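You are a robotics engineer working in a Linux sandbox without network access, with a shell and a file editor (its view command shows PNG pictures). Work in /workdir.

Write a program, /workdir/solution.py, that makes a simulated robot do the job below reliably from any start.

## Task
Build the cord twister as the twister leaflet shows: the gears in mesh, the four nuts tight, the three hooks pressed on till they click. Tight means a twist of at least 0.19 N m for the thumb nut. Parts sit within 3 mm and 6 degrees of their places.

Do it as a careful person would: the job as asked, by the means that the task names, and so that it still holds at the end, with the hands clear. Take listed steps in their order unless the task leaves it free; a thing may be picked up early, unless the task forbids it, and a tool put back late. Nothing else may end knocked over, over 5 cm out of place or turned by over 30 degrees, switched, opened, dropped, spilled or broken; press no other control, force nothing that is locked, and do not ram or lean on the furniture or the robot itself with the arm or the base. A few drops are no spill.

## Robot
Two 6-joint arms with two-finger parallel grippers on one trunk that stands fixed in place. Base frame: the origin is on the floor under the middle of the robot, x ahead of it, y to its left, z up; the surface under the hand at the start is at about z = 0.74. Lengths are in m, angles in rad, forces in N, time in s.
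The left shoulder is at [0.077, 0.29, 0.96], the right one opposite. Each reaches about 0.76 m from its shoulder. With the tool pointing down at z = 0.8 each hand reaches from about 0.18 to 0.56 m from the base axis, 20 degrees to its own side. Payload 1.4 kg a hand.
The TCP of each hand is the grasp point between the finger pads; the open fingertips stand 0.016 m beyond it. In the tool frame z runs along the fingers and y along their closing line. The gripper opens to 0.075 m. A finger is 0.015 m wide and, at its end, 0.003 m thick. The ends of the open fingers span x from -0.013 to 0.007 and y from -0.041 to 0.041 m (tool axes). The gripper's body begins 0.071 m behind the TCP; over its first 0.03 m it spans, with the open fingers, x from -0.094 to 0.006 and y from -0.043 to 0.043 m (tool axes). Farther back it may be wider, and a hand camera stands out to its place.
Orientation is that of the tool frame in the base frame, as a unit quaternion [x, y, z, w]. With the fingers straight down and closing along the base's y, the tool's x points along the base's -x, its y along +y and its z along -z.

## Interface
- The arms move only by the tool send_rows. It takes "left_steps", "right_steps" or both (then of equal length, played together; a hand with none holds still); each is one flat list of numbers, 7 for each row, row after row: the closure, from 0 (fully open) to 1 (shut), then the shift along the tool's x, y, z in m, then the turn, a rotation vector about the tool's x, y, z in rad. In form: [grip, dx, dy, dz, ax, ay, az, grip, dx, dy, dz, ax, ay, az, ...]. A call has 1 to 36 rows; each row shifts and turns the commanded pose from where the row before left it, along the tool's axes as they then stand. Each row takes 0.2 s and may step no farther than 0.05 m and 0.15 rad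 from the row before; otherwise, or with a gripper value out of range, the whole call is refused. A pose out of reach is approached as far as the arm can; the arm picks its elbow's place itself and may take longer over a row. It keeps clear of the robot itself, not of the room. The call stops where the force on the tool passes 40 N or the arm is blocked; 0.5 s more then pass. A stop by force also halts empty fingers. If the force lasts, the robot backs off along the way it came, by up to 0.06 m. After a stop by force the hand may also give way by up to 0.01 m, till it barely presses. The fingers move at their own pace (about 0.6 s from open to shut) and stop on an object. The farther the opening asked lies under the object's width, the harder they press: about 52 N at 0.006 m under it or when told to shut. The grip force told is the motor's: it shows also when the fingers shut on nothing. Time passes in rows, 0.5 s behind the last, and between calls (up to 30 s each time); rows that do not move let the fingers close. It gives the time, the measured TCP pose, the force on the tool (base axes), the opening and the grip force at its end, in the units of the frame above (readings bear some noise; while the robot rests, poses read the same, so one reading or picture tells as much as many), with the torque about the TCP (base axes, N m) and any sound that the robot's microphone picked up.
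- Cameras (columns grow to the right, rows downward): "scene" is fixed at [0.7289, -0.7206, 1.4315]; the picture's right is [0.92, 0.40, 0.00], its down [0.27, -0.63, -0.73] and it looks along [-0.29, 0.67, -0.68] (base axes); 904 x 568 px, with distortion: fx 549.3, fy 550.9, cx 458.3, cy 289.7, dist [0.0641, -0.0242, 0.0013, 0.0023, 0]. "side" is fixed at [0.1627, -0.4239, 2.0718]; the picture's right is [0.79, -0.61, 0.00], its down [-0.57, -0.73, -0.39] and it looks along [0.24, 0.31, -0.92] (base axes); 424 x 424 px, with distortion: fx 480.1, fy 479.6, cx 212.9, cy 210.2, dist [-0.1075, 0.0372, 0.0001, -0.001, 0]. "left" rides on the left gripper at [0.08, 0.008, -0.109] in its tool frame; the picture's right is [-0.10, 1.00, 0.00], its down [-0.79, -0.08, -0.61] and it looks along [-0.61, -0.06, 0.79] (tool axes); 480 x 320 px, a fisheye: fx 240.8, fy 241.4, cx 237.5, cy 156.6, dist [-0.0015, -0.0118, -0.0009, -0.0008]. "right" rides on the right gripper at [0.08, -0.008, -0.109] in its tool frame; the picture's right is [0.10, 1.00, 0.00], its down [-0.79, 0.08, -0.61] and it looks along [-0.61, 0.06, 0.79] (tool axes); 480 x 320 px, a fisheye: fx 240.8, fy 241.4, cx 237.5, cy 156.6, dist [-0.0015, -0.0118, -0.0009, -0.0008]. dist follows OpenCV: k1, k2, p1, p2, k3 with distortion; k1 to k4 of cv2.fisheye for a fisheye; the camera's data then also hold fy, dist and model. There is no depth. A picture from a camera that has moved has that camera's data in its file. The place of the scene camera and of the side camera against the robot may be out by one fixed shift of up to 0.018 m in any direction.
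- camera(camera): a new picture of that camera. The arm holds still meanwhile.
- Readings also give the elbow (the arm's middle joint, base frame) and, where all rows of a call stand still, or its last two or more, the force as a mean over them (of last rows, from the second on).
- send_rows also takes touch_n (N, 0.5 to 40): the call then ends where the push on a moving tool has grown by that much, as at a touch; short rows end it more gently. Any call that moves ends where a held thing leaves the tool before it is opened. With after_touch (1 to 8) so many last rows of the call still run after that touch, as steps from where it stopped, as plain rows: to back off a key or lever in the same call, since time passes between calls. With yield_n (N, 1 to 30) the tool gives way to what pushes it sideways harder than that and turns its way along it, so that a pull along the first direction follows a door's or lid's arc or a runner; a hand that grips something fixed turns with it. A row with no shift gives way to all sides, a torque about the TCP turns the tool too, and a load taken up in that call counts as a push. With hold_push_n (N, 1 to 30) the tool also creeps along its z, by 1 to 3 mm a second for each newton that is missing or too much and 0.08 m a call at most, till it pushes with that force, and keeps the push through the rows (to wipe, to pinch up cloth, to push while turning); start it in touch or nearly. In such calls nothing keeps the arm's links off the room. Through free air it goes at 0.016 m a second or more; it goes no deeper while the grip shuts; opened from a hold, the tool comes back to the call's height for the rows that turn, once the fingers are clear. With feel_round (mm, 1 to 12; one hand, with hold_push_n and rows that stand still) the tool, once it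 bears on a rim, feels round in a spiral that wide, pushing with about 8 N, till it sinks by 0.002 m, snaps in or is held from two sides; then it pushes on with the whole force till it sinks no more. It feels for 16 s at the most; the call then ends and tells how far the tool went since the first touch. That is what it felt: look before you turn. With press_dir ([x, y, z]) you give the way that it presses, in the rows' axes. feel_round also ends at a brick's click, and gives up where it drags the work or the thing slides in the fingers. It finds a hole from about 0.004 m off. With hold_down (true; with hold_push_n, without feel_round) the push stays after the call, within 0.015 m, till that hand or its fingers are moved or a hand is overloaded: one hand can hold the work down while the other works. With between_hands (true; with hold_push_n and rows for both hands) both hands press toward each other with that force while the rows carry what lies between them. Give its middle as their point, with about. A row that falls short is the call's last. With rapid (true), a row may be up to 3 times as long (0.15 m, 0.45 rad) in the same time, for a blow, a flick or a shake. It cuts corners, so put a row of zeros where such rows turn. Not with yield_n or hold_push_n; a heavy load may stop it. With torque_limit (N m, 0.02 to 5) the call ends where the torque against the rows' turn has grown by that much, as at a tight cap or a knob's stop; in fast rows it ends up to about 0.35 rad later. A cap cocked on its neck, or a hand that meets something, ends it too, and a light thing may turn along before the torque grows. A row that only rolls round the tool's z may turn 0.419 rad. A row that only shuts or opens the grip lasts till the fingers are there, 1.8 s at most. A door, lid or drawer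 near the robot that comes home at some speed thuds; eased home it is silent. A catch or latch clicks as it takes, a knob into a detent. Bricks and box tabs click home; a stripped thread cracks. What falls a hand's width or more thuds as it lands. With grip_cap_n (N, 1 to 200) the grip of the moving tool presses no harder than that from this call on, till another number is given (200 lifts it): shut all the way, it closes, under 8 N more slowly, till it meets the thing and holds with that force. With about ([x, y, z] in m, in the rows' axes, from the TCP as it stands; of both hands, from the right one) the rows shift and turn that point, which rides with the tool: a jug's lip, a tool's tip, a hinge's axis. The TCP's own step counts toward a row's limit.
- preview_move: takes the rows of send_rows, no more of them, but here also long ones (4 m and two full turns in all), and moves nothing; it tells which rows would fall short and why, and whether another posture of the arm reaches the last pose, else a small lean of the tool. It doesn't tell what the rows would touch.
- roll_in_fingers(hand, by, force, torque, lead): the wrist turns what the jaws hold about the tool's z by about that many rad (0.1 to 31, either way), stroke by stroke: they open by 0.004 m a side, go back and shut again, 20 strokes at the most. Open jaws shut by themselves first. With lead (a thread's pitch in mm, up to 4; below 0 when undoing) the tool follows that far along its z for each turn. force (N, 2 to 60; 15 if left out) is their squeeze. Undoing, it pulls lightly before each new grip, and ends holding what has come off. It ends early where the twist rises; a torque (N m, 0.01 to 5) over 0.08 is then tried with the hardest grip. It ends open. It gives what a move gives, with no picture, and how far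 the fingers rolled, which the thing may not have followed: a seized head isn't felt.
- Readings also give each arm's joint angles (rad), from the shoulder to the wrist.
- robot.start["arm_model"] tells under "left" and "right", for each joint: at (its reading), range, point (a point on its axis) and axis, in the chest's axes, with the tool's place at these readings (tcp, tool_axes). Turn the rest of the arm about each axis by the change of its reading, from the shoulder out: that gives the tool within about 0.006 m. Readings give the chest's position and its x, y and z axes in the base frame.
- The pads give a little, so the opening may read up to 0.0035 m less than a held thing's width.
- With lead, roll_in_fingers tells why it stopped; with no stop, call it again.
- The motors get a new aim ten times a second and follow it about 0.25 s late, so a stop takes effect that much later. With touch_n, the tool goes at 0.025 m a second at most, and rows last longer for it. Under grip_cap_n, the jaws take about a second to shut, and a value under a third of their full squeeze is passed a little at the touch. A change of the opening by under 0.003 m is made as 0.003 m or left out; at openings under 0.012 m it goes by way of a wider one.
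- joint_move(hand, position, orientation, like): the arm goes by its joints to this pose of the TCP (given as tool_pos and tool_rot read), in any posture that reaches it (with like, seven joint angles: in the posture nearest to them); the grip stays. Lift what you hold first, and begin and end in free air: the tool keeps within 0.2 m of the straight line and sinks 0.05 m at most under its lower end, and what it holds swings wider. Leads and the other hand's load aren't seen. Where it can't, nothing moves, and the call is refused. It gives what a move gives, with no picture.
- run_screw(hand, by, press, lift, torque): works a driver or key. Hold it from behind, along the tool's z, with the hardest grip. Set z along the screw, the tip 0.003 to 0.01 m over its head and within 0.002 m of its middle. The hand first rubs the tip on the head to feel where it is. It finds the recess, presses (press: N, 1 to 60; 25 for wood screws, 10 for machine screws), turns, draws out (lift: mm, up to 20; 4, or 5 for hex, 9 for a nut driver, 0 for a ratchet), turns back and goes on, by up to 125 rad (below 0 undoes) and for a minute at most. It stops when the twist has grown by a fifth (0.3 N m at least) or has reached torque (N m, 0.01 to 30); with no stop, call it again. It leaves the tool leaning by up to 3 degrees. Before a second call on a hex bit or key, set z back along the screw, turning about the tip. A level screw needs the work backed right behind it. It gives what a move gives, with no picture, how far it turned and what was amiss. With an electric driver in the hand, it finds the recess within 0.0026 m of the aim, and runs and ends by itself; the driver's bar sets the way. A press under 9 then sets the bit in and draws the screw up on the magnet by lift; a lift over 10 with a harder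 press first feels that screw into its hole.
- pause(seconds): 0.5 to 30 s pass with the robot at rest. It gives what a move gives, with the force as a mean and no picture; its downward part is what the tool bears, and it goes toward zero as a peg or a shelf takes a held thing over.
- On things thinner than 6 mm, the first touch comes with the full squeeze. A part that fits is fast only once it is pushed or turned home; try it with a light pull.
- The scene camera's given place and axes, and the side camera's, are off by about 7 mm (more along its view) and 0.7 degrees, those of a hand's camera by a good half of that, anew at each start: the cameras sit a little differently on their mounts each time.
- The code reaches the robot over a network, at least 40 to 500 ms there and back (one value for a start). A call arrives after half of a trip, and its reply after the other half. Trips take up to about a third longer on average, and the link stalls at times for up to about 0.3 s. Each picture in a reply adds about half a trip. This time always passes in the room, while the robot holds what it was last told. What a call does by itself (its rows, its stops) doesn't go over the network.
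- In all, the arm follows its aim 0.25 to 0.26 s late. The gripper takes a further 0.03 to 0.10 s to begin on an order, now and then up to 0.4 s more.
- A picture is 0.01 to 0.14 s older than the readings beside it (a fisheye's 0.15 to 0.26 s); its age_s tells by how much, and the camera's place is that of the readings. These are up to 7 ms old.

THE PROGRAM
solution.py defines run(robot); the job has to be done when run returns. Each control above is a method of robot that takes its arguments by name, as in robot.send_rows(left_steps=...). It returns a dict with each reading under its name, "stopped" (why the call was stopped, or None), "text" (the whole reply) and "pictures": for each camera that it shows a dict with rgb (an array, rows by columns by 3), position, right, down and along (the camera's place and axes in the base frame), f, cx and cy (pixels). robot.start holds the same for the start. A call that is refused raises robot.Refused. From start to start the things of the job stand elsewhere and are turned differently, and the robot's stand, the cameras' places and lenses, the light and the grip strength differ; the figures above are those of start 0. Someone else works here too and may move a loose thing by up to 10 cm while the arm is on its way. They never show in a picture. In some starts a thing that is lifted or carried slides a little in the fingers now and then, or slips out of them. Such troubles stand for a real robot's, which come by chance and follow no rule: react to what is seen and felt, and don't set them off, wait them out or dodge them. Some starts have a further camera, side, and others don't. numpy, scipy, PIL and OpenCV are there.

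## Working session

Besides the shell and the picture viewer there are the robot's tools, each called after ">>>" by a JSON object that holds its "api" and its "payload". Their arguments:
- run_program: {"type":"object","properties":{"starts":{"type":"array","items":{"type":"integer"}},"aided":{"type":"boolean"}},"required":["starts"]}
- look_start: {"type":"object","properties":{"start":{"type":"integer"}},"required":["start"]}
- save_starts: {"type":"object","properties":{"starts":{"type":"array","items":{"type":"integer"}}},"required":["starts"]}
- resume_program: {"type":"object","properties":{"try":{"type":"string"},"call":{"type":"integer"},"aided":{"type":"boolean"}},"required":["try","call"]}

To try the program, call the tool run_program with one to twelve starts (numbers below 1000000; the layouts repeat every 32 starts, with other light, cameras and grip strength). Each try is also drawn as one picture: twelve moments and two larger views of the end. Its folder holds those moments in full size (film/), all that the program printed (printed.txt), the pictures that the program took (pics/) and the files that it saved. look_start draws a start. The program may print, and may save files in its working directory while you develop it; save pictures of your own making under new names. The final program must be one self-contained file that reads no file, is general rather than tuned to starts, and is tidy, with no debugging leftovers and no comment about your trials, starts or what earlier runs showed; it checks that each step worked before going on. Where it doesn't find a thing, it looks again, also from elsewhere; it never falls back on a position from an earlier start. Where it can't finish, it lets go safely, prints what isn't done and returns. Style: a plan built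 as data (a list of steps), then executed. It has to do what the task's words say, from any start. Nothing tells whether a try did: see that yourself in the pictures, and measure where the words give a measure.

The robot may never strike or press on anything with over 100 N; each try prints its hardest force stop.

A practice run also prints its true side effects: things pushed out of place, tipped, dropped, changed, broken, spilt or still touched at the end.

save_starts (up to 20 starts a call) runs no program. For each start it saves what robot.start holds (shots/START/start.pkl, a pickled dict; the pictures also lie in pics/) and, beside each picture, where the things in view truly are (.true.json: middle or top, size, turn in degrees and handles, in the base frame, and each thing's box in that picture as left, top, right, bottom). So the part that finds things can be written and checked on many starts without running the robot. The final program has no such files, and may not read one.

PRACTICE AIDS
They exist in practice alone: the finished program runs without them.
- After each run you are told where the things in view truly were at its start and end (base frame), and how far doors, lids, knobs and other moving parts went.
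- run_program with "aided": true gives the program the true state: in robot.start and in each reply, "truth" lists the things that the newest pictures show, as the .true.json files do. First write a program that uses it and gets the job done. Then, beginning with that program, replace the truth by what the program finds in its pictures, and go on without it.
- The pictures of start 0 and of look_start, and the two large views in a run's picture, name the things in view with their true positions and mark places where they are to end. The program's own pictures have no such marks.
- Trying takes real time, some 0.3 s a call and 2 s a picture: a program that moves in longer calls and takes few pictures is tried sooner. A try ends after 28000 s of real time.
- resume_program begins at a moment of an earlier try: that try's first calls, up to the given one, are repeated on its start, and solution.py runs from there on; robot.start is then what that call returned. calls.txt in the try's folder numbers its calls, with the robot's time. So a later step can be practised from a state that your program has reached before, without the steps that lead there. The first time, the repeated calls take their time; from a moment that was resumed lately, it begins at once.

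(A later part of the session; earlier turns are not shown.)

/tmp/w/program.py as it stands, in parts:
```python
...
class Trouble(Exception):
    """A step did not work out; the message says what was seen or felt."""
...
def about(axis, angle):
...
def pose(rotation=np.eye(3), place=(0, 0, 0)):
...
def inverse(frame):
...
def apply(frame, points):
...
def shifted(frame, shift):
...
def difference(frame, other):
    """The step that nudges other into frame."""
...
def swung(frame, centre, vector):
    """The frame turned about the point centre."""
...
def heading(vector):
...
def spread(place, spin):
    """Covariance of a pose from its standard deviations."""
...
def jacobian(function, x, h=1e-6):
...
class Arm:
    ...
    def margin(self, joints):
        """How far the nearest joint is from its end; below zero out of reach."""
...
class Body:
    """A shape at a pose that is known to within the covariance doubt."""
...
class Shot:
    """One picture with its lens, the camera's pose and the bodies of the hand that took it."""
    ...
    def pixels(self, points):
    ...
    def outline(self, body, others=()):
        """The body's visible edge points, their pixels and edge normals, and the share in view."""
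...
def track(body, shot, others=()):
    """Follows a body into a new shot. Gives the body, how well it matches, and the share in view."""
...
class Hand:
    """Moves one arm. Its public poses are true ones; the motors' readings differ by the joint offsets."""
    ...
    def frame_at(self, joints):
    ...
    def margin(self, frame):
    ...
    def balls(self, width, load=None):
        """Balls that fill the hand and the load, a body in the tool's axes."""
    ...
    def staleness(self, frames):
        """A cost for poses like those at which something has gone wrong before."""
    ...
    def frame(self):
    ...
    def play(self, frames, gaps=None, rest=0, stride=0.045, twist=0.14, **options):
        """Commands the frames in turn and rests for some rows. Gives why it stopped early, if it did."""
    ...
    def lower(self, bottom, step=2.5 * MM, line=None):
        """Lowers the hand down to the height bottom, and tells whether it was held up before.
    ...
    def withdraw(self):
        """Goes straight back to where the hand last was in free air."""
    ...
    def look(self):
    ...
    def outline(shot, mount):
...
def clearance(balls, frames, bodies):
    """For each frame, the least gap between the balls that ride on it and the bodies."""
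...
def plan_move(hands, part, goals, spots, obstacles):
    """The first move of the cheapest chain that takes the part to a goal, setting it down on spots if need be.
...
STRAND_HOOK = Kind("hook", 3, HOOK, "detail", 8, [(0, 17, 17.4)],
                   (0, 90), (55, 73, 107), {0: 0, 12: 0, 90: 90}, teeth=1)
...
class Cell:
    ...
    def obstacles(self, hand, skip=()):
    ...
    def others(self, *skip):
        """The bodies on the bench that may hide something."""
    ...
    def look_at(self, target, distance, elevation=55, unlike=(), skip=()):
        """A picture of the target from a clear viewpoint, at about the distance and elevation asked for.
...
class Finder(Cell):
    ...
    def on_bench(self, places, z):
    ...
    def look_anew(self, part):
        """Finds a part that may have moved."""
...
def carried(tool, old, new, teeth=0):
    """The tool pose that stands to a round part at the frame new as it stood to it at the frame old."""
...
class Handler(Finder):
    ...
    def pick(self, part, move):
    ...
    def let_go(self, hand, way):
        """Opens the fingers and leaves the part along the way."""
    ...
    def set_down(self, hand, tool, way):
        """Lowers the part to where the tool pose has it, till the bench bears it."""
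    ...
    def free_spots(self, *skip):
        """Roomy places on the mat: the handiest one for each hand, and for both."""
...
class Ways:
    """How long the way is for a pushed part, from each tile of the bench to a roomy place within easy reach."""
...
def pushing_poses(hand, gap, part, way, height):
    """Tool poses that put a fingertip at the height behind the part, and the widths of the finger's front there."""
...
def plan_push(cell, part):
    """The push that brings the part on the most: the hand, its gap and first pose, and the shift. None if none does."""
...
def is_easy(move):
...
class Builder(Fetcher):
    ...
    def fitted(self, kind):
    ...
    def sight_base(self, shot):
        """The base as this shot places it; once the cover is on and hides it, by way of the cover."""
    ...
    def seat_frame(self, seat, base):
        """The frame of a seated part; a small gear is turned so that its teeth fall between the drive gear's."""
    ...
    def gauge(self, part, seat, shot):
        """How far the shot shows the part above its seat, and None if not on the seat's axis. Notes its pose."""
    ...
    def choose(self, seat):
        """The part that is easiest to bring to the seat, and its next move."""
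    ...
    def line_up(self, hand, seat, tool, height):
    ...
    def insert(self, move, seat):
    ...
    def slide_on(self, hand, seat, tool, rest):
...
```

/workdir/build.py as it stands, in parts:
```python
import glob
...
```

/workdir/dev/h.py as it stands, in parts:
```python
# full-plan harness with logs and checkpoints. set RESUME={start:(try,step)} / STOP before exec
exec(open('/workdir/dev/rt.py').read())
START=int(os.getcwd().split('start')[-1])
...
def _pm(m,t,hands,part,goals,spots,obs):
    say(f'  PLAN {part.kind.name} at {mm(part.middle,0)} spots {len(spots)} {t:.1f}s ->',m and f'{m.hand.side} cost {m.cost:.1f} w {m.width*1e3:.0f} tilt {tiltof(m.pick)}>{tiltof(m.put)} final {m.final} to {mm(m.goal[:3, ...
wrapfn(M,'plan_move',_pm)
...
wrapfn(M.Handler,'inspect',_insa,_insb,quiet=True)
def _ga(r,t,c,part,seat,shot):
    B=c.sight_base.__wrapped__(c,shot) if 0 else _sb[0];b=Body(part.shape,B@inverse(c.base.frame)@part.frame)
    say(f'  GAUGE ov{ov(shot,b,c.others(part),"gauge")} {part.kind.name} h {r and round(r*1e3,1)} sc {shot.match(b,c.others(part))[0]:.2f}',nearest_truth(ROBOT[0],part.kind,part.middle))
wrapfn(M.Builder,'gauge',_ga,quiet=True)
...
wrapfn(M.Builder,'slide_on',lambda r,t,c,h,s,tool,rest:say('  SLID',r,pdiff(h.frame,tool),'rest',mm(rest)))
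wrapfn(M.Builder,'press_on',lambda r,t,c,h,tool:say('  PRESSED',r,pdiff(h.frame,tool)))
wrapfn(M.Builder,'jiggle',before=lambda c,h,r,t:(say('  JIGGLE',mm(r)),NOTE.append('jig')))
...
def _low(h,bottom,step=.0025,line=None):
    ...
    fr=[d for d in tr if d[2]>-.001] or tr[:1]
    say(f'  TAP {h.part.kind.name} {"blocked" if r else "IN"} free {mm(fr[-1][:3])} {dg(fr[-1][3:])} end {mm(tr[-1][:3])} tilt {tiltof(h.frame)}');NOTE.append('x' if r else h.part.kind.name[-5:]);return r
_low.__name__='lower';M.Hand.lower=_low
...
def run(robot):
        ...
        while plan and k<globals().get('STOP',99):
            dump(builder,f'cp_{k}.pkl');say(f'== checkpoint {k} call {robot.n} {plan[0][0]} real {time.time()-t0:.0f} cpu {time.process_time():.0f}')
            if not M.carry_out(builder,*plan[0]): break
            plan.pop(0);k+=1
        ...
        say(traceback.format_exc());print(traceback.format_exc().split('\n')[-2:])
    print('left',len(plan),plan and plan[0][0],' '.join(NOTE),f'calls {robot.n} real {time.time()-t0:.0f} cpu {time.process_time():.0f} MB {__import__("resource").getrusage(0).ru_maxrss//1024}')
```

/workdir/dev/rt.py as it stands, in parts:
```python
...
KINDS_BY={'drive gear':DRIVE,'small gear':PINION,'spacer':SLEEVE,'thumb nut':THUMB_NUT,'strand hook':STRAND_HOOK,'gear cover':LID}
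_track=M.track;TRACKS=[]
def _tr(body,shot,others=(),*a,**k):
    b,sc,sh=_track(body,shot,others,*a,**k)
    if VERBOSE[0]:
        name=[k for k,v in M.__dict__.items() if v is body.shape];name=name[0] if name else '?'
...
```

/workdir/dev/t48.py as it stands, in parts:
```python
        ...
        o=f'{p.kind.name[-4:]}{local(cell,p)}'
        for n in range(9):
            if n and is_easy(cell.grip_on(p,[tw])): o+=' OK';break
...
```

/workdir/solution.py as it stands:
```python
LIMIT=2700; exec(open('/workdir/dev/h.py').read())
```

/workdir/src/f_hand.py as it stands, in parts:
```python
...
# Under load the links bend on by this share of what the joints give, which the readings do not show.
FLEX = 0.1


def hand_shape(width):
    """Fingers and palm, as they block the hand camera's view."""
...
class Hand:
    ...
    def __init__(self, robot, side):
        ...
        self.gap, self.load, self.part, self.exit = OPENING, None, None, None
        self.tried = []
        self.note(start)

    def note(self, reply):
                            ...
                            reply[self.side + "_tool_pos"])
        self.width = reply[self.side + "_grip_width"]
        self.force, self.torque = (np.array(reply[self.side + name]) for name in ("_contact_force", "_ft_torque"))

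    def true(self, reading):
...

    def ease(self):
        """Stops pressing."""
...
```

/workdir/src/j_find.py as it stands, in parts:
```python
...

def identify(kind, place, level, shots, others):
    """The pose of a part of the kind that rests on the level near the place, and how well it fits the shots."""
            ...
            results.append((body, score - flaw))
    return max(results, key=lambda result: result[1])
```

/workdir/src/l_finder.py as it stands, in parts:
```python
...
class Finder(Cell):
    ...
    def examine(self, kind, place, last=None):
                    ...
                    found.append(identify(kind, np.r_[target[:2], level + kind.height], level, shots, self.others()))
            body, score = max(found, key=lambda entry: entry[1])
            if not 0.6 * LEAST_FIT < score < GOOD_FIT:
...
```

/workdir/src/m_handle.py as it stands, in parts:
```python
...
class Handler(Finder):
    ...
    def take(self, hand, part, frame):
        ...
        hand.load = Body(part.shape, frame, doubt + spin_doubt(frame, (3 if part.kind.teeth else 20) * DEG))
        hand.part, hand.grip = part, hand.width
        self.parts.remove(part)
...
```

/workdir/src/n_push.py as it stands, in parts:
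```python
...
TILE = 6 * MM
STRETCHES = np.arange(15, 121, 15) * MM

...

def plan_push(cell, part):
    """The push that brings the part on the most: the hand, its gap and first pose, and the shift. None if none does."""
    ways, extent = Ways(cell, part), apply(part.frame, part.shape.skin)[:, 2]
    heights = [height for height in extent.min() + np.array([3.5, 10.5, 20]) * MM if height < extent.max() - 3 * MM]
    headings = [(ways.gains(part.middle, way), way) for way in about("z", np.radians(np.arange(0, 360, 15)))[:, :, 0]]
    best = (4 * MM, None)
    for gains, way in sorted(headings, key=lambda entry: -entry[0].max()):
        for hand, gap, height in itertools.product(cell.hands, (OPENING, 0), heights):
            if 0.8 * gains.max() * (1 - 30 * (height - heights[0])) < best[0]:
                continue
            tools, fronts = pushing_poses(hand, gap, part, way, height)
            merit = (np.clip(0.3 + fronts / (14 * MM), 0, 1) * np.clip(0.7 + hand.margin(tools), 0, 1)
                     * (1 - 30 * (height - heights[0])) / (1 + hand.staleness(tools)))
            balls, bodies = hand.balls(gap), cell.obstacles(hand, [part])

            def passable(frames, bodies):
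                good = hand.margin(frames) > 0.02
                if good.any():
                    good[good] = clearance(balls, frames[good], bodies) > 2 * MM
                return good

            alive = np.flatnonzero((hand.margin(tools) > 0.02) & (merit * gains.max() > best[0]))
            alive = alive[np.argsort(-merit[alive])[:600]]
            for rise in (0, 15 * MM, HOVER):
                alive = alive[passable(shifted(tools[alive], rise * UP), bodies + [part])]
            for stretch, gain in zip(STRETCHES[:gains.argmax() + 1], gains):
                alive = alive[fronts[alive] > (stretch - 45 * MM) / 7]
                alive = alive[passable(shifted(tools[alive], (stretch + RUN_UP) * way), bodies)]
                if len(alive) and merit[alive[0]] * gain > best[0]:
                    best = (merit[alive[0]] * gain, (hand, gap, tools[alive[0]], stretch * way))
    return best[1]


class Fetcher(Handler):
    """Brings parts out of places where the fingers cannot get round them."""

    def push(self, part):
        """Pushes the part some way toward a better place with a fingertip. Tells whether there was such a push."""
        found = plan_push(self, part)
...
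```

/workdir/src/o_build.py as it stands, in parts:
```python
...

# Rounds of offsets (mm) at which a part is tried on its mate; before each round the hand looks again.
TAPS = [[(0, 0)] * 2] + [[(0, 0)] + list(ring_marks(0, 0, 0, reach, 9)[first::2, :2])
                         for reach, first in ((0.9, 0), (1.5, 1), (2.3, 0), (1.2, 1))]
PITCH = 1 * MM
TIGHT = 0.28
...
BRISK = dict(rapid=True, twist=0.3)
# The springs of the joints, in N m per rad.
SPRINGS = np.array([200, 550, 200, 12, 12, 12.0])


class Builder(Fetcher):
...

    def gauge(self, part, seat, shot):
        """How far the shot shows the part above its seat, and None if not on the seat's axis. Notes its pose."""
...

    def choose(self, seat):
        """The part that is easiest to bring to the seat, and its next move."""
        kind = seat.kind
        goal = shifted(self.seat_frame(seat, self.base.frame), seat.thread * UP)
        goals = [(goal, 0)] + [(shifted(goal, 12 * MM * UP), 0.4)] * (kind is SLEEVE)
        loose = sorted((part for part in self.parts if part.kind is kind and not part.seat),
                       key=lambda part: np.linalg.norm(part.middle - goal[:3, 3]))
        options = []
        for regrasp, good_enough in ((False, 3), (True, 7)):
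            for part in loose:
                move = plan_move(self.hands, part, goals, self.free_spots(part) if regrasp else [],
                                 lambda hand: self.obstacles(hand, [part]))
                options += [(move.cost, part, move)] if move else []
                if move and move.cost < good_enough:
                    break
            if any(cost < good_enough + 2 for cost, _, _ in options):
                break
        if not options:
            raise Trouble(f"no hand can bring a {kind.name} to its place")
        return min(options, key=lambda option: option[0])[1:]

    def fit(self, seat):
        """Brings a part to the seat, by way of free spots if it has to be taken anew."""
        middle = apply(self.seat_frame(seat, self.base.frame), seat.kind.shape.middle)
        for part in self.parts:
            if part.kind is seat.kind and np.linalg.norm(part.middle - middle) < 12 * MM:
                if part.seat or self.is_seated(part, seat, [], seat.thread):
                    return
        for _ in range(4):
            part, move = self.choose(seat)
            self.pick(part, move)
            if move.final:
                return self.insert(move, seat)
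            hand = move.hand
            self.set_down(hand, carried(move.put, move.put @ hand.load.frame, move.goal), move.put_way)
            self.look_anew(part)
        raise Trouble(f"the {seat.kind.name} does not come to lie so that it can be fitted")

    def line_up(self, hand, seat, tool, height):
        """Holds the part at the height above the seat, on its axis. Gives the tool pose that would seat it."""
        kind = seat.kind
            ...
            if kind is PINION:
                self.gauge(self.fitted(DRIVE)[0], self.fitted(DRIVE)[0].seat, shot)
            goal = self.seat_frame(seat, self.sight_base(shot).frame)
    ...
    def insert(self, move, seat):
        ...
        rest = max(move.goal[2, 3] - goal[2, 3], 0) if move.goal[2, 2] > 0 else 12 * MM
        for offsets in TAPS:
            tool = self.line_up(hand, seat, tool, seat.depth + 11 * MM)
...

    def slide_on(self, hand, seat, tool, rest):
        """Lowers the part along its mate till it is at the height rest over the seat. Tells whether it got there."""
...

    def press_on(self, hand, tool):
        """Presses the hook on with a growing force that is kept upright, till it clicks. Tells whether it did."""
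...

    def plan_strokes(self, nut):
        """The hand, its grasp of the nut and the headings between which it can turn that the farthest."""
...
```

```bash
cd /workdir && cat > /tmp/t.py <<'EOF'
exec(open('/workdir/dev/mock.py').read())
i=int(sys.argv[1]);cell=mock(i);p=[p for p in cell.parts if p.kind is THUMB_NUT and p.frame[2,2]>.9][0]
cell.parts=[q for q in cell.parts if q.kind in(LID,PINION)]+[p]
print('L',i,mm(cell.base.frame[:2,3]));ys=list(range(-150,151,15));print('      ',' '.join(f'{y:4d}' for y in ys))
for x in (105,122,140):
  for a in (90,270):
    o=[]
    for y in ys:
        p.frame=pose(place=cell.on_bench([(x,y)],-30 if x<125 else -38)[0]);best=-99
        for da in (0,):
          way=about('z',(a+da)*DEG)[:,0]
          for h in cell.hands:
            for gap in (OPENING,0):
                T,fr=pushing_poses(h,gap,p,way,p.frame[2,3]+.0105);E=shifted(T,.015*way);ok=(h.margin(T)>.02)&(h.margin(E)>.02)
                if not ok.any(): continue
                B=[b for b in cell.obstacles(h,[p]) if b.shape not in (MAT,TABLE,STAND,IDLE_HAND)];g=clearance(h.balls(gap),T[ok],B);k=np.argsort(-g)[:40]
                best=max(best,mm(np.minimum(g[k],clearance(h.balls(gap),E[ok][k],B)).max(),0))
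        o.append(f'{best:4.0f}')
    print(x,f'{a:3d}',' '.join(o),flush=True)
EOF
(python /tmp/t.py 1 > /tmp/a.txt & python /tmp/t.py 19 >/tmp/b.txt; wait); cat /tmp/a.txt /tmp/b.txt
```

```text
L 1 [587.  67.]
       -150 -135 -120 -105  -90  -75  -60  -45  -30  -15    0   15   30   45   60   75   90  105  120  135  150
105  90   -3   -3   10   13   10    4    3    1   -0    3    2    2    2    1    3    5    6    7   10   16   10
105 270    4   15    9    5    4    3   -1    2    4    2    3    0    2    4    5    6    9   14   11    6    1
122  90    4    3   10    9   11   11    6    2   -1    4    4    3    3    0    6    8   11   12   13   17   11
122 270    5    8   13    9    6    2   -1    1    4    5    2    1    5    9   11   12   13   16   13    6    6
140  90    5    5    4    5    7    6   -1   -5   -8   -4   -2   -1   -0   -0    3    5    6   10   12   14   12
140 270    3    6    7    3   -2   -5   -6   -3   -1   -1    1   -1    2    5    7    8   10   14   13    9    4
L 19 [587. 117.]
       -150 -135 -120 -105  -90  -75  -60  -45  -30  -15    0   15   30   45   60   75   90  105  120  135  150
105  90   -3   -2    9   10    9    4   -0    1    3    3    4    4    5    4    3    4    6    7   11   15   10
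105 270    4    9    9    4    1    0    3    4    4    4    4    3    2    4    6    6    9   14   12    6    2
122  90    3    2    3    7    8    7    1    1    4    6    6    8    6    3    5    9   11   13   14   17   13
122 270    3    8   10    5    2    5    3    6    6    7    6    3    5   10   12   13   13   17   13    6    7
140  90    3    2    0   -0   -3   -2   -1   -1    1    2    3    3    3    4    4    7    9    8   11   11   15
140 270    0   -0    0   -3   -2   -1   -1    1    3    3    3    2    4    7    9    9   11   12   14   10    5
```

```bash
cd /workdir && cat > /tmp/t.py <<'EOF'
exec(open('/workdir/dev/mock.py').read())
ims=[]
for i in (0,5,12):
  st,T=truthlib.load(i);s=Shot(st['pictures']['scene']);h=Hand(type('r',(),{'start':st}),'right')
  c=apply(h.arm.start,[-.03,0,-.09]);u=s.pixels(c);z=3.5;half=95
  im=cv2.resize(cv2.getRectSubPix(s.rgb[:,:,::-1].copy(),(int(1.4*half),2*half),tuple(map(float,u))),None,fx=z,fy=z,interpolation=cv2.INTER_CUBIC);im=(255*(im/255.)**.6).astype(np.uint8)
  if i==12:
    B=h.balls(.075);P=apply(h.arm.start,B[:,:3]);m=np.zeros(im.shape[:2],np.uint8)
    for p,r in zip(P,B[:,3]):
        q=(s.pixels(p)-u+[.7*half,half])*z;cv2.circle(m,tuple(q.astype(int).tolist()),int(r*s.focal[0]/((p-s.eye)@s.frame[:3,2])*z),1,-1)
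    cv2.drawContours(im,cv2.findContours(m,cv2.RETR_LIST,cv2.CHAIN_APPROX_NONE)[0],-1,(255,0,255),1)
  ims.append(im)
cv2.imwrite('/workdir/v/m.png',np.hstack(ims))
EOF
python /tmp/t.py
```

```text
(no output)
```

View /workdir/v/m.png

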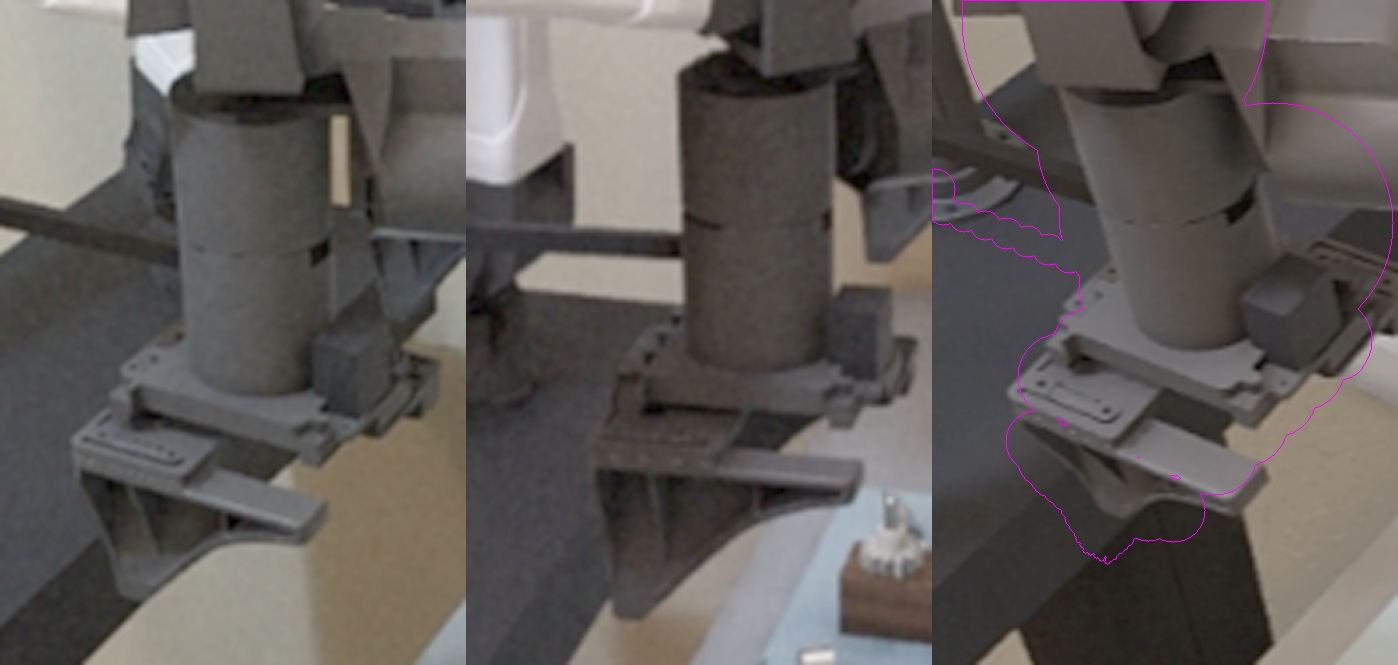

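```bash
cd /workdir && python - <<'EOF'
exec(open('dev/ed.py').read())
cut('n',"def plan_push(","class Fetcher",'''def plan_push(cell, part):
    """The push that brings the part on the most: the hand, its gap and first pose, and the shift. None if none does."""
    ways, extent = Ways(cell, part), apply(part.frame, part.shape.skin)[:, 2]
    heights = [height for height in extent.min() + np.array([3.5, 10.5, 22]) * MM if height < extent.max() - 3 * MM]
    headings = [(ways.gains(part.middle, way), way) for way in about("z", np.radians(np.arange(0, 360, 15)))[:, :, 0]]
    best = (1 * MM, None)
    for gains, way in sorted(headings, key=lambda entry: -entry[0].max()):
        for height, hand, gap in itertools.product(heights, cell.hands, (0, OPENING)):
            worth = 1 - 25 * (height - heights[0])
            if 0.75 * worth * gains.max() < best[0]:
                continue
            tools, fronts = pushing_poses(hand, gap, part, way, height)
            merit = worth * np.clip(0.4 + fronts / (16 * MM), 0, 1) / (1 + hand.staleness(tools))
            balls, bodies = hand.balls(gap), cell.obstacles(hand, [part])
            ease, alive = np.ones(len(tools)), np.arange(len(tools))

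            def sift(shift, bodies, balls=balls):
                """Those of the poses that are still worth trying after they have been tested at the shift."""
                frames = shifted(tools[alive], shift)
                ease[alive] = np.minimum(ease[alive], np.interp(hand.margin(frames), [0.02, 0.021, 0.3], [0, 0.7, 1]))
                kept = merit[alive] * ease[alive] * gains.max() > best[0]
                room = clearance(balls, frames[kept], bodies) / MM if kept.any() else []
                ease[alive[kept]] = np.minimum(ease[alive[kept]], np.interp(room, [-2, -1.9, 2, 3.4], [0, 0.15, 0.6, 1]))
                return alive[merit[alive] * ease[alive] * gains.max() > best[0]]

            alive = sift(0 * UP, bodies, balls[::7])
            alive = alive[np.argsort(-(merit * ease)[alive])[:300]]
            for rise in (0, 15 * MM, HOVER):
                alive = sift(rise * UP, bodies + [part])
            for stretch, gain in zip(STRETCHES[:gains.argmax() + 1], gains):
                alive = alive[fronts[alive] > (stretch - 45 * MM) / 7]
                alive = sift((stretch + RUN_UP) * way, bodies)
                for k in alive[np.argsort(-(merit * ease)[alive])[:1]]:
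                    best = max(best, (merit[k] * ease[k] * gain, (hand, gap, tools[k], stretch * way)), key=lambda b: b[0])
    return best[1]


''')
sub('n',"STRETCHES = np.arange(15, 121, 15) * MM","STRETCHES = np.array([10, 20, 30, 45, 60, 75, 90, 105, 120]) * MM")
sub('dev/t48.py',"range(9)","range(14)")
EOF
(timeout 570 python dev/t48.py 1 3 11 15 19 21 > /tmp/a.txt 2>&1 &  timeout 570 python dev/t48.py 24 27 28 30 > /tmp/b.txt 2>&1; wait); cat /tmp/a.txt /tmp/b.txt | sed 's/np.float64//g'
```

```text
1 hook[55,323] >[2,376]lt30r-35g0:2s OK | hook[106,175] >[106,250]lt39r91g0:6s OK |  nut[122,-38] >[114,-67]lt57r-46g75:4s >[109,-76]lt54r-88g75:3s >[99,-93]rt54r70g0:2s >[41,-108]rt51r99g0:1s OK
3  nut[108,-43] >[108,-73]lt51r-37g75:5s >[101,-80]lt45r-67g0:4s >[96,-99]lt51r7g75:2s >[-6,-127]rt54r-88g0:1s OK
11  nut[120,-111] >[48,-130]rt60r-86g0:1s OK
15 hook[123,177] >[100,264]lt42r41g0:6s >[13,287]lt51r-62g0:1s OK | hook[137,53] >[137,128]lt57r65g75:2s >[164,229]lt39r-106g0:3s >[133,345]lt57r-52g75:1s >[17,376]lt60r-78g0:1s OK
19 hook[124,24] >[124,44]lt54r37g75:2s >[112,87]lt51r-51g0:1s >[81,119]lt42r-58g0:1s >[-24,119]lt33r93g0:0s OK
21 hook[116,239] >[15,266]lt42r-92g0:0s OK |  nut[127,3] >[127,123]lt63r-58g75:2s >[149,162]lt48r36g75:2s OK
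24 hook[125,213] >[24,240]lt57r-74g75:1s OK | hook[130,37] >[133,47]lt48r32g0:3s >[133,122]lt63r-57g75:3s >[148,180]lt48r25g75:3s >[148,270]lt45r76g0:1s >[121,371]lt51r41g0:0s >[5,402]lt45r-79g0:1s OK
27 acer[149,-64] >[158,-69]rt51r70g0:1s STUCK(None) 2s | hook[115,184] >[96,256]lt45r64g0:5s OK | hook[127,46] >[153,61]lt63r-34g75:4s >[169,119]lt66r58g75:1s >[169,179]lt69r-72g75:1s >[169,284]lt69r-72g75:1s >[137,400]lt57r4g75:1s >[22,369]lt57r86g0:1s OK
28 hook[98,-54] >[98,-9]lt54r-31g75:4s >[98,36]lt42r-22g0:3s >[98,66]lt42r3g75:5s >[98,111]lt45r-6g75:3s PICK2 | hook[107,264] >[20,287]lt48r-90g0:1s OK | hook[115,312] >[-1,343]lt48r-79g0:1s OK
30 acer[119,-51] STUCK(None) 1s
```

```bash
cd /workdir && python - <<'EOF'
exec(open('dev/ed.py').read())
cut('o',"# Rounds of offsets","PITCH = 1 * MM",'''# The offsets (mm), along and across the camera's line of sight, at which a part is tried on its mate.
TAPS = [(0, 0), (0, 0), (1.5, 0), (-1.5, 0), (0, 1.2), (0, -1.2), (3, 0), (-3, 0), (1.5, 1.5), (-1.5, -1.5),
        (1.5, -1.5), (-1.5, 1.5)]
''')
cut('o',"    def gauge(self","    def choose(",'''    def gauge(self, part, seat, shot, high):
        """Whether the shot shows the part on the seat's axis, less than high above the seat. If so, notes its pose."""
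        base = self.sight_base(shot)
        spin = about("z", heading((inverse(self.base.frame) @ part.frame)[:3, 0]))
        doubt = spread(np.array([0.4, 0.4, 2.5]) * MM, np.array([0.7, 0.7, 4]) * DEG) + base.doubt
        guesses = [Body(part.shape, base.frame @ pose(spin, seat.place + rise * MM * UP), doubt) for rise in (0, 5, 10)]
        body, score, _ = max((track(guess, shot, self.others(part)) for guess in guesses), key=lambda found: found[1])
        local = inverse(base.frame) @ body.frame
        height = local[2, 3] - seat.place[2]
        if score < LEAST_FIT or not -2.5 * MM < height < high + 2.2 * MM:
            return False
        place = seat.place + np.clip(height, 0, seat.thread) * UP
        part.frame = self.base.frame @ pose(about("z", heading(local[:3, 0])), place)
        part.seat, part.unsure = seat, False
        return True

    def is_seated(self, part, seat, shots, high):
        """Gauges the part in the shots, and in further ones before it says no."""
        for count in range(3):
            if len(shots) == count:
                distance = 0.11 + 1.5 * max(part.shape.radius, 0.04)
                shots.append(self.look_at(part.middle, distance, unlike=shots, skip=[part]))
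            if self.gauge(part, seat, shots[-1], high):
                return True
        return False

''')
cut('o',"    def choose(","    def line_up(",'''    def choose(self, seat):
        """The part that is easiest to bring to the seat, and its next move; no move if it has to be pushed first."""
        kind = seat.kind
        goal = shifted(self.seat_frame(seat, self.base.frame), seat.thread * UP)
        goals = [(goal, 0)] + [(shifted(goal, 12 * MM * UP), 0.4)] * (kind is SLEEVE)
        loose = sorted((part for part in self.parts if part.kind is kind and not part.seat),
                       key=lambda part: np.linalg.norm(part.middle - goal[:3, 3]))
        options = []
        for regrasp, good_enough in ((False, 3), (True, 7)):
            for part in loose:
                move = plan_move(self.hands, part, goals, self.free_spots(part) if regrasp else [],
                                 lambda hand: self.obstacles(hand, [part]))
                options += [(move.cost, part, move)] if move else []
                if move and move.cost < good_enough:
                    break
            if any(cost < good_enough + 2 for cost, _, _ in options):
                break
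        if all(cost > 12 for cost, _, _ in options) and any(self.push(part) for part in loose):
            return None, None
        if not options:
            raise Trouble(f"no hand can bring a {kind.name} to its place")
        return min(options, key=lambda option: option[0])[1:]

    def fit(self, seat):
        """Brings a part to the seat, by way of pushes and free spots if need be."""
        middle = apply(self.seat_frame(seat, self.base.frame), seat.kind.shape.middle)
        for part in self.parts:
            upright = part.frame[2, 2] > 0.9 or seat.kind.flips
            if part.kind is seat.kind and upright and np.linalg.norm(part.middle - middle) < 12 * MM:
                if part.seat or self.is_seated(part, seat, [], seat.thread):
                    return
        for _ in range(12):
            part, move = self.choose(seat)
            if move:
                hand = move.hand
                hand.tried.append(move.pick)
                self.pick(part, move)
                hand.tried[-1] = move.put
                if move.final:
                    return self.insert(move, seat)
                self.set_down(hand, carried(move.put, move.put @ hand.load.frame, move.goal), move.put_way)
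                hand.tried.pop()
                self.look_anew(part)
        raise Trouble(f"the {seat.kind.name} does not come to lie so that it can be fitted")

''')
sub('o',"self.gauge(self.fitted(DRIVE)[0], self.fitted(DRIVE)[0].seat, shot)","self.gauge(self.fitted(DRIVE)[0], self.fitted(DRIVE)[0].seat, shot, 0)")
cut('o',"        for offsets in TAPS:","    def slide_on(",'''        for along, across in TAPS:
            tool = self.line_up(hand, seat, tool, seat.depth + 11 * MM)
            hand.exit = hand.aim
            sight = about("z", heading(goal[:3, 3] - apply(tool, hand.mount[:3, 3])))
            if self.enter(hand, shifted(tool, seat.depth * UP + sight @ [along, across, 0] * MM)):
                if self.click_on(hand, tool) if kind is STRAND_HOOK else self.slide_on(hand, seat, tool, rest):
                    break
            hand.withdraw()
        else:
            raise Trouble(f"the {kind.name} does not go into its place")
        self.let_go(hand, move.put_way)
        if not self.is_seated(part, seat, [hand.look()], seat.thread):
            raise Trouble(f"the {kind.name} is not in its place")
        hand.tried.pop()

    def enter(self, hand, rim):
        """Lowers the part onto its mate, which it meets at the tool pose rim. Tells whether it sinks in."""
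        floor = rim[2, 3] - 4.5 * MM
        if hand.lower(floor, line=shifted(rim, 1.5 * MM * UP)):
            hand.press((5, 8, 11), floor)
            return not hand.lower(floor)
        return True

''')
cut('o',"    def press_on(","    def plan_strokes(",'''    def click_on(self, hand, tool):
        """Presses the hook on with a growing force. Tells whether it clicked."""
        hand.lower(tool[2, 3] + 2 * MM)
        hand.press(range(6, 31, 2), tool[2, 3] - 12 * MM)
        return hand.clicked

''')
sub('o','''# The springs of the joints, in N m per rad.
SPRINGS = np.array([200, 550, 200, 12, 12, 12.0])
''','')
sub('f',"FLEX = 0.1\n",'''FLEX = 0.1
# The springs of the joints, in N m per rad.
SPRINGS = np.array([200, 550, 200, 12, 12, 12.0])
''')
sub('f','''    def ease(self):''','''    def press(self, pushes, floor):
        """Presses the load down with these forces in turn, keeping it upright, till it clicks or gets to the floor."""
        start = self.frame
        origin = (start @ self.load.frame)[:3, 3]
        for push in pushes:
            if self.clicked or self.frame[2, 3] < floor:
                break
            mouth, joints = (self.frame @ self.load.frame)[:3, 3], self.joints(self.frame)
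            lack = push * UP + 1000 * (mouth - origin) * [1, 1, 0] - self.force
            _, slope = jacobian(lambda step: (self.frame_at(joints + step) @ self.load.frame)[:3, 3], np.zeros(6))
            aim = self.frame_at(self.joints(self.aim) - slope.T @ (lack * [0.6, 0.6, 0.8]) / SPRINGS)
            aim = swung(aim, mouth, 0.7 * difference(start, self.frame)[3:])
            if self.play([aim], rest=2, stride=0.01, twist=0.04):
                break
        self.ease()

    def ease(self):''')
sub('f',"""        self.tried = []
""","""        self.tried, self.clicked = [], False
""")
sub('f',"""        self.width = reply[self.side + "_grip_width"]
""","""        self.width = reply[self.side + "_grip_width"]
        self.clicked |= "heard: snap" in reply["text"]
""")
sub('m',"hand.part, hand.grip = part, hand.width","hand.part, hand.grip, hand.clicked = part, hand.width, False")
# likeliest pose
sub('j',"""    return max(results, key=lambda result: result[1])
""","""    return likeliest(results, shots, others)
""")
sub('j',"def identify(",'''def likeliest(fits, shots, others):
    """Of pairs of a body and how well it fits the shots, the best; the more of it is in view, the better."""
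    return max(fits, key=lambda fit: fit[1] * sum(len(shot.outline(fit[0], others)[0]) for shot in shots) ** 0.25)


def identify(''')
sub('l',"body, score = max(found, key=lambda entry: entry[1])","body, score = likeliest(found, shots, self.others())")
EOF
grep -h "heard" runs/032_*/log.txt | sed 's/.*\(heard[^|]*\).*/\1/' | sort | uniq -c; python - <<'EOF'
import pickle
s=pickle.load(open('/workdir/shots/0/start.pkl','rb'));print(list(s.keys()))
EOF
```

```text
      2 heard: snap
      3 heard: snap 
      2 heard: thud 
['stopped', 'text', 'time', 'left_tool_pos', 'left_tool_rot', 'left_contact_force', 'left_ft_torque', 'left_grip_width', 'left_gripper_force', 'left_joint angles', 'left_elbow', 'right_tool_pos', 'right_tool_rot', 'right_contact_force', 'right_ft_torque', 'right_grip_width', 'right_gripper_force', 'right_joint angles', 'right_elbow', 'chest position', 'chest axes', 'pictures', 'arm_model']
```

```bash
cd /workdir && python - <<'EOF'
exec(open('dev/ed.py').read())
sub('f','''"heard: snap" in reply''','''"snap" in reply''')
sub('o',"""                if part.seat or self.is_seated(part, seat, [], seat.thread):""","""                if part.seat or seat.kind is not STRAND_HOOK and self.is_seated(part, seat, [], seat.thread):""")
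sub('o',"""        if not self.is_seated(part, seat, [hand.look()], seat.thread):
            raise Trouble(f"the {kind.name} is not in its place")
        hand.tried.pop()
""","""        if not self.is_seated(part, seat, [hand.look()], seat.thread) and not hand.clicked:
            raise Trouble(f"the {kind.name} is not in its place")
        part.seat, part.unsure = seat, False
        hand.tried.pop()
""")
sub('dev/h.py',"def _ga(r,t,c,part,seat,shot):","def _ga(r,t,c,part,seat,shot,high):")
sub('dev/h.py',"{part.kind.name} h {r and round(r*1e3,1)} sc","{part.kind.name} {r} h {mm(_lt[0][2])} sc {_lt[1]:.2f}/")
sub('dev/h.py',"""    B=c.sight_base.__wrapped__(c,shot) if 0 else _sb[0];""","""    B=_sb[0];_l=max(LASTT[-3:],key=lambda e:e[1]);_lt=((inverse(B)@_l[0].frame)[:3,3]-seat.place,_l[1]);""")
sub('dev/rt.py',"""    b,sc,sh=_track(body,shot,others,*a,**k)
""","""    b,sc,sh=_track(body,shot,others,*a,**k);LASTT.append((b,sc));del LASTT[:-5]
""")
sub('dev/rt.py',"_track=M.track;TRACKS=[]","_track=M.track;TRACKS=[];LASTT=[]")
sub('dev/h.py',"""wrapfn(M.Builder,'press_on',lambda r,t,c,h,tool:say('  PRESSED',r,pdiff(h.frame,tool)))""",
"""wrapfn(M.Builder,'click_on',lambda r,t,c,h,tool:(say('  CLICK',r,pdiff(h.frame,tool)),NOTE.append('snap' if r else 'JAM')))
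wrapfn(M.Builder,'enter',lambda r,t,c,h,rim:(say('  ENTER',r,pdiff(h.frame@h.load.frame,rim@h.load.frame),'F',h.force),NOTE.append(h.part.kind.name[-3:] if r else 'x')))
def _pp(f,t,c,p): say(f'  PUSH {p.kind.name} at {mm(apply(inverse(c.base.frame),p.middle),0)} {t:.0f}s',f and f'{f[0].side} gap {f[1]} tilt {dg(np.arccos(-f[2][2,2]),0)} q {dg(f[0].joints(f[2]),0)} by {mm(f[3],0)}');NOTE.append('push' if f else 'nopush')
wrapfn(M,'plan_push',_pp)
_easef=M.Hand.ease
def _ease(h):
    if h.load is not None: say('  EASE F',h.force,'axis',dg((h.frame@h.load.frame)[:2,2]),'z',mm((h.frame@h.load.frame)[:3,3]))
    _easef(h)
_ease.__name__='ease';M.Hand.ease=_ease""")
sub('dev/h.py',";NOTE.append('x' if r else h.part.kind.name[-5:]);return r",";return r")
sub('dev/h.py',"""cpu {time.process_time():.0f}')
            if not""","""cpu {time.process_time():.0f} MB {__import__("resource").getrusage(0).ru_maxrss//1024}')
            if not""")
sub('dev/h.py',"""    say(f'  PLAN {part.kind.name}""","""    if spots or goals[0][0] is not part.frame or not is_easy(m): say(f'  PLAN {part.kind.name}""")
EOF
python dev/chk.py; python build.py && python -c "
import time;t=time.time()
exec(open('/workdir/solution.py').read());print('ok',time.time()-t)"; cp solution.py bak/solution_033.py; printf "LIMIT=1000;STOP=3\nexec(open('/workdir/dev/h.py').read())\n" > solution.py
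```

```text
undefined {}
unused []
self.x undefined set()
attrs unused set()
long [1240, 1345, 1478, 1580, 1734, 2224] lines 2252
2257 lines
ok 1.8593168258666992
```

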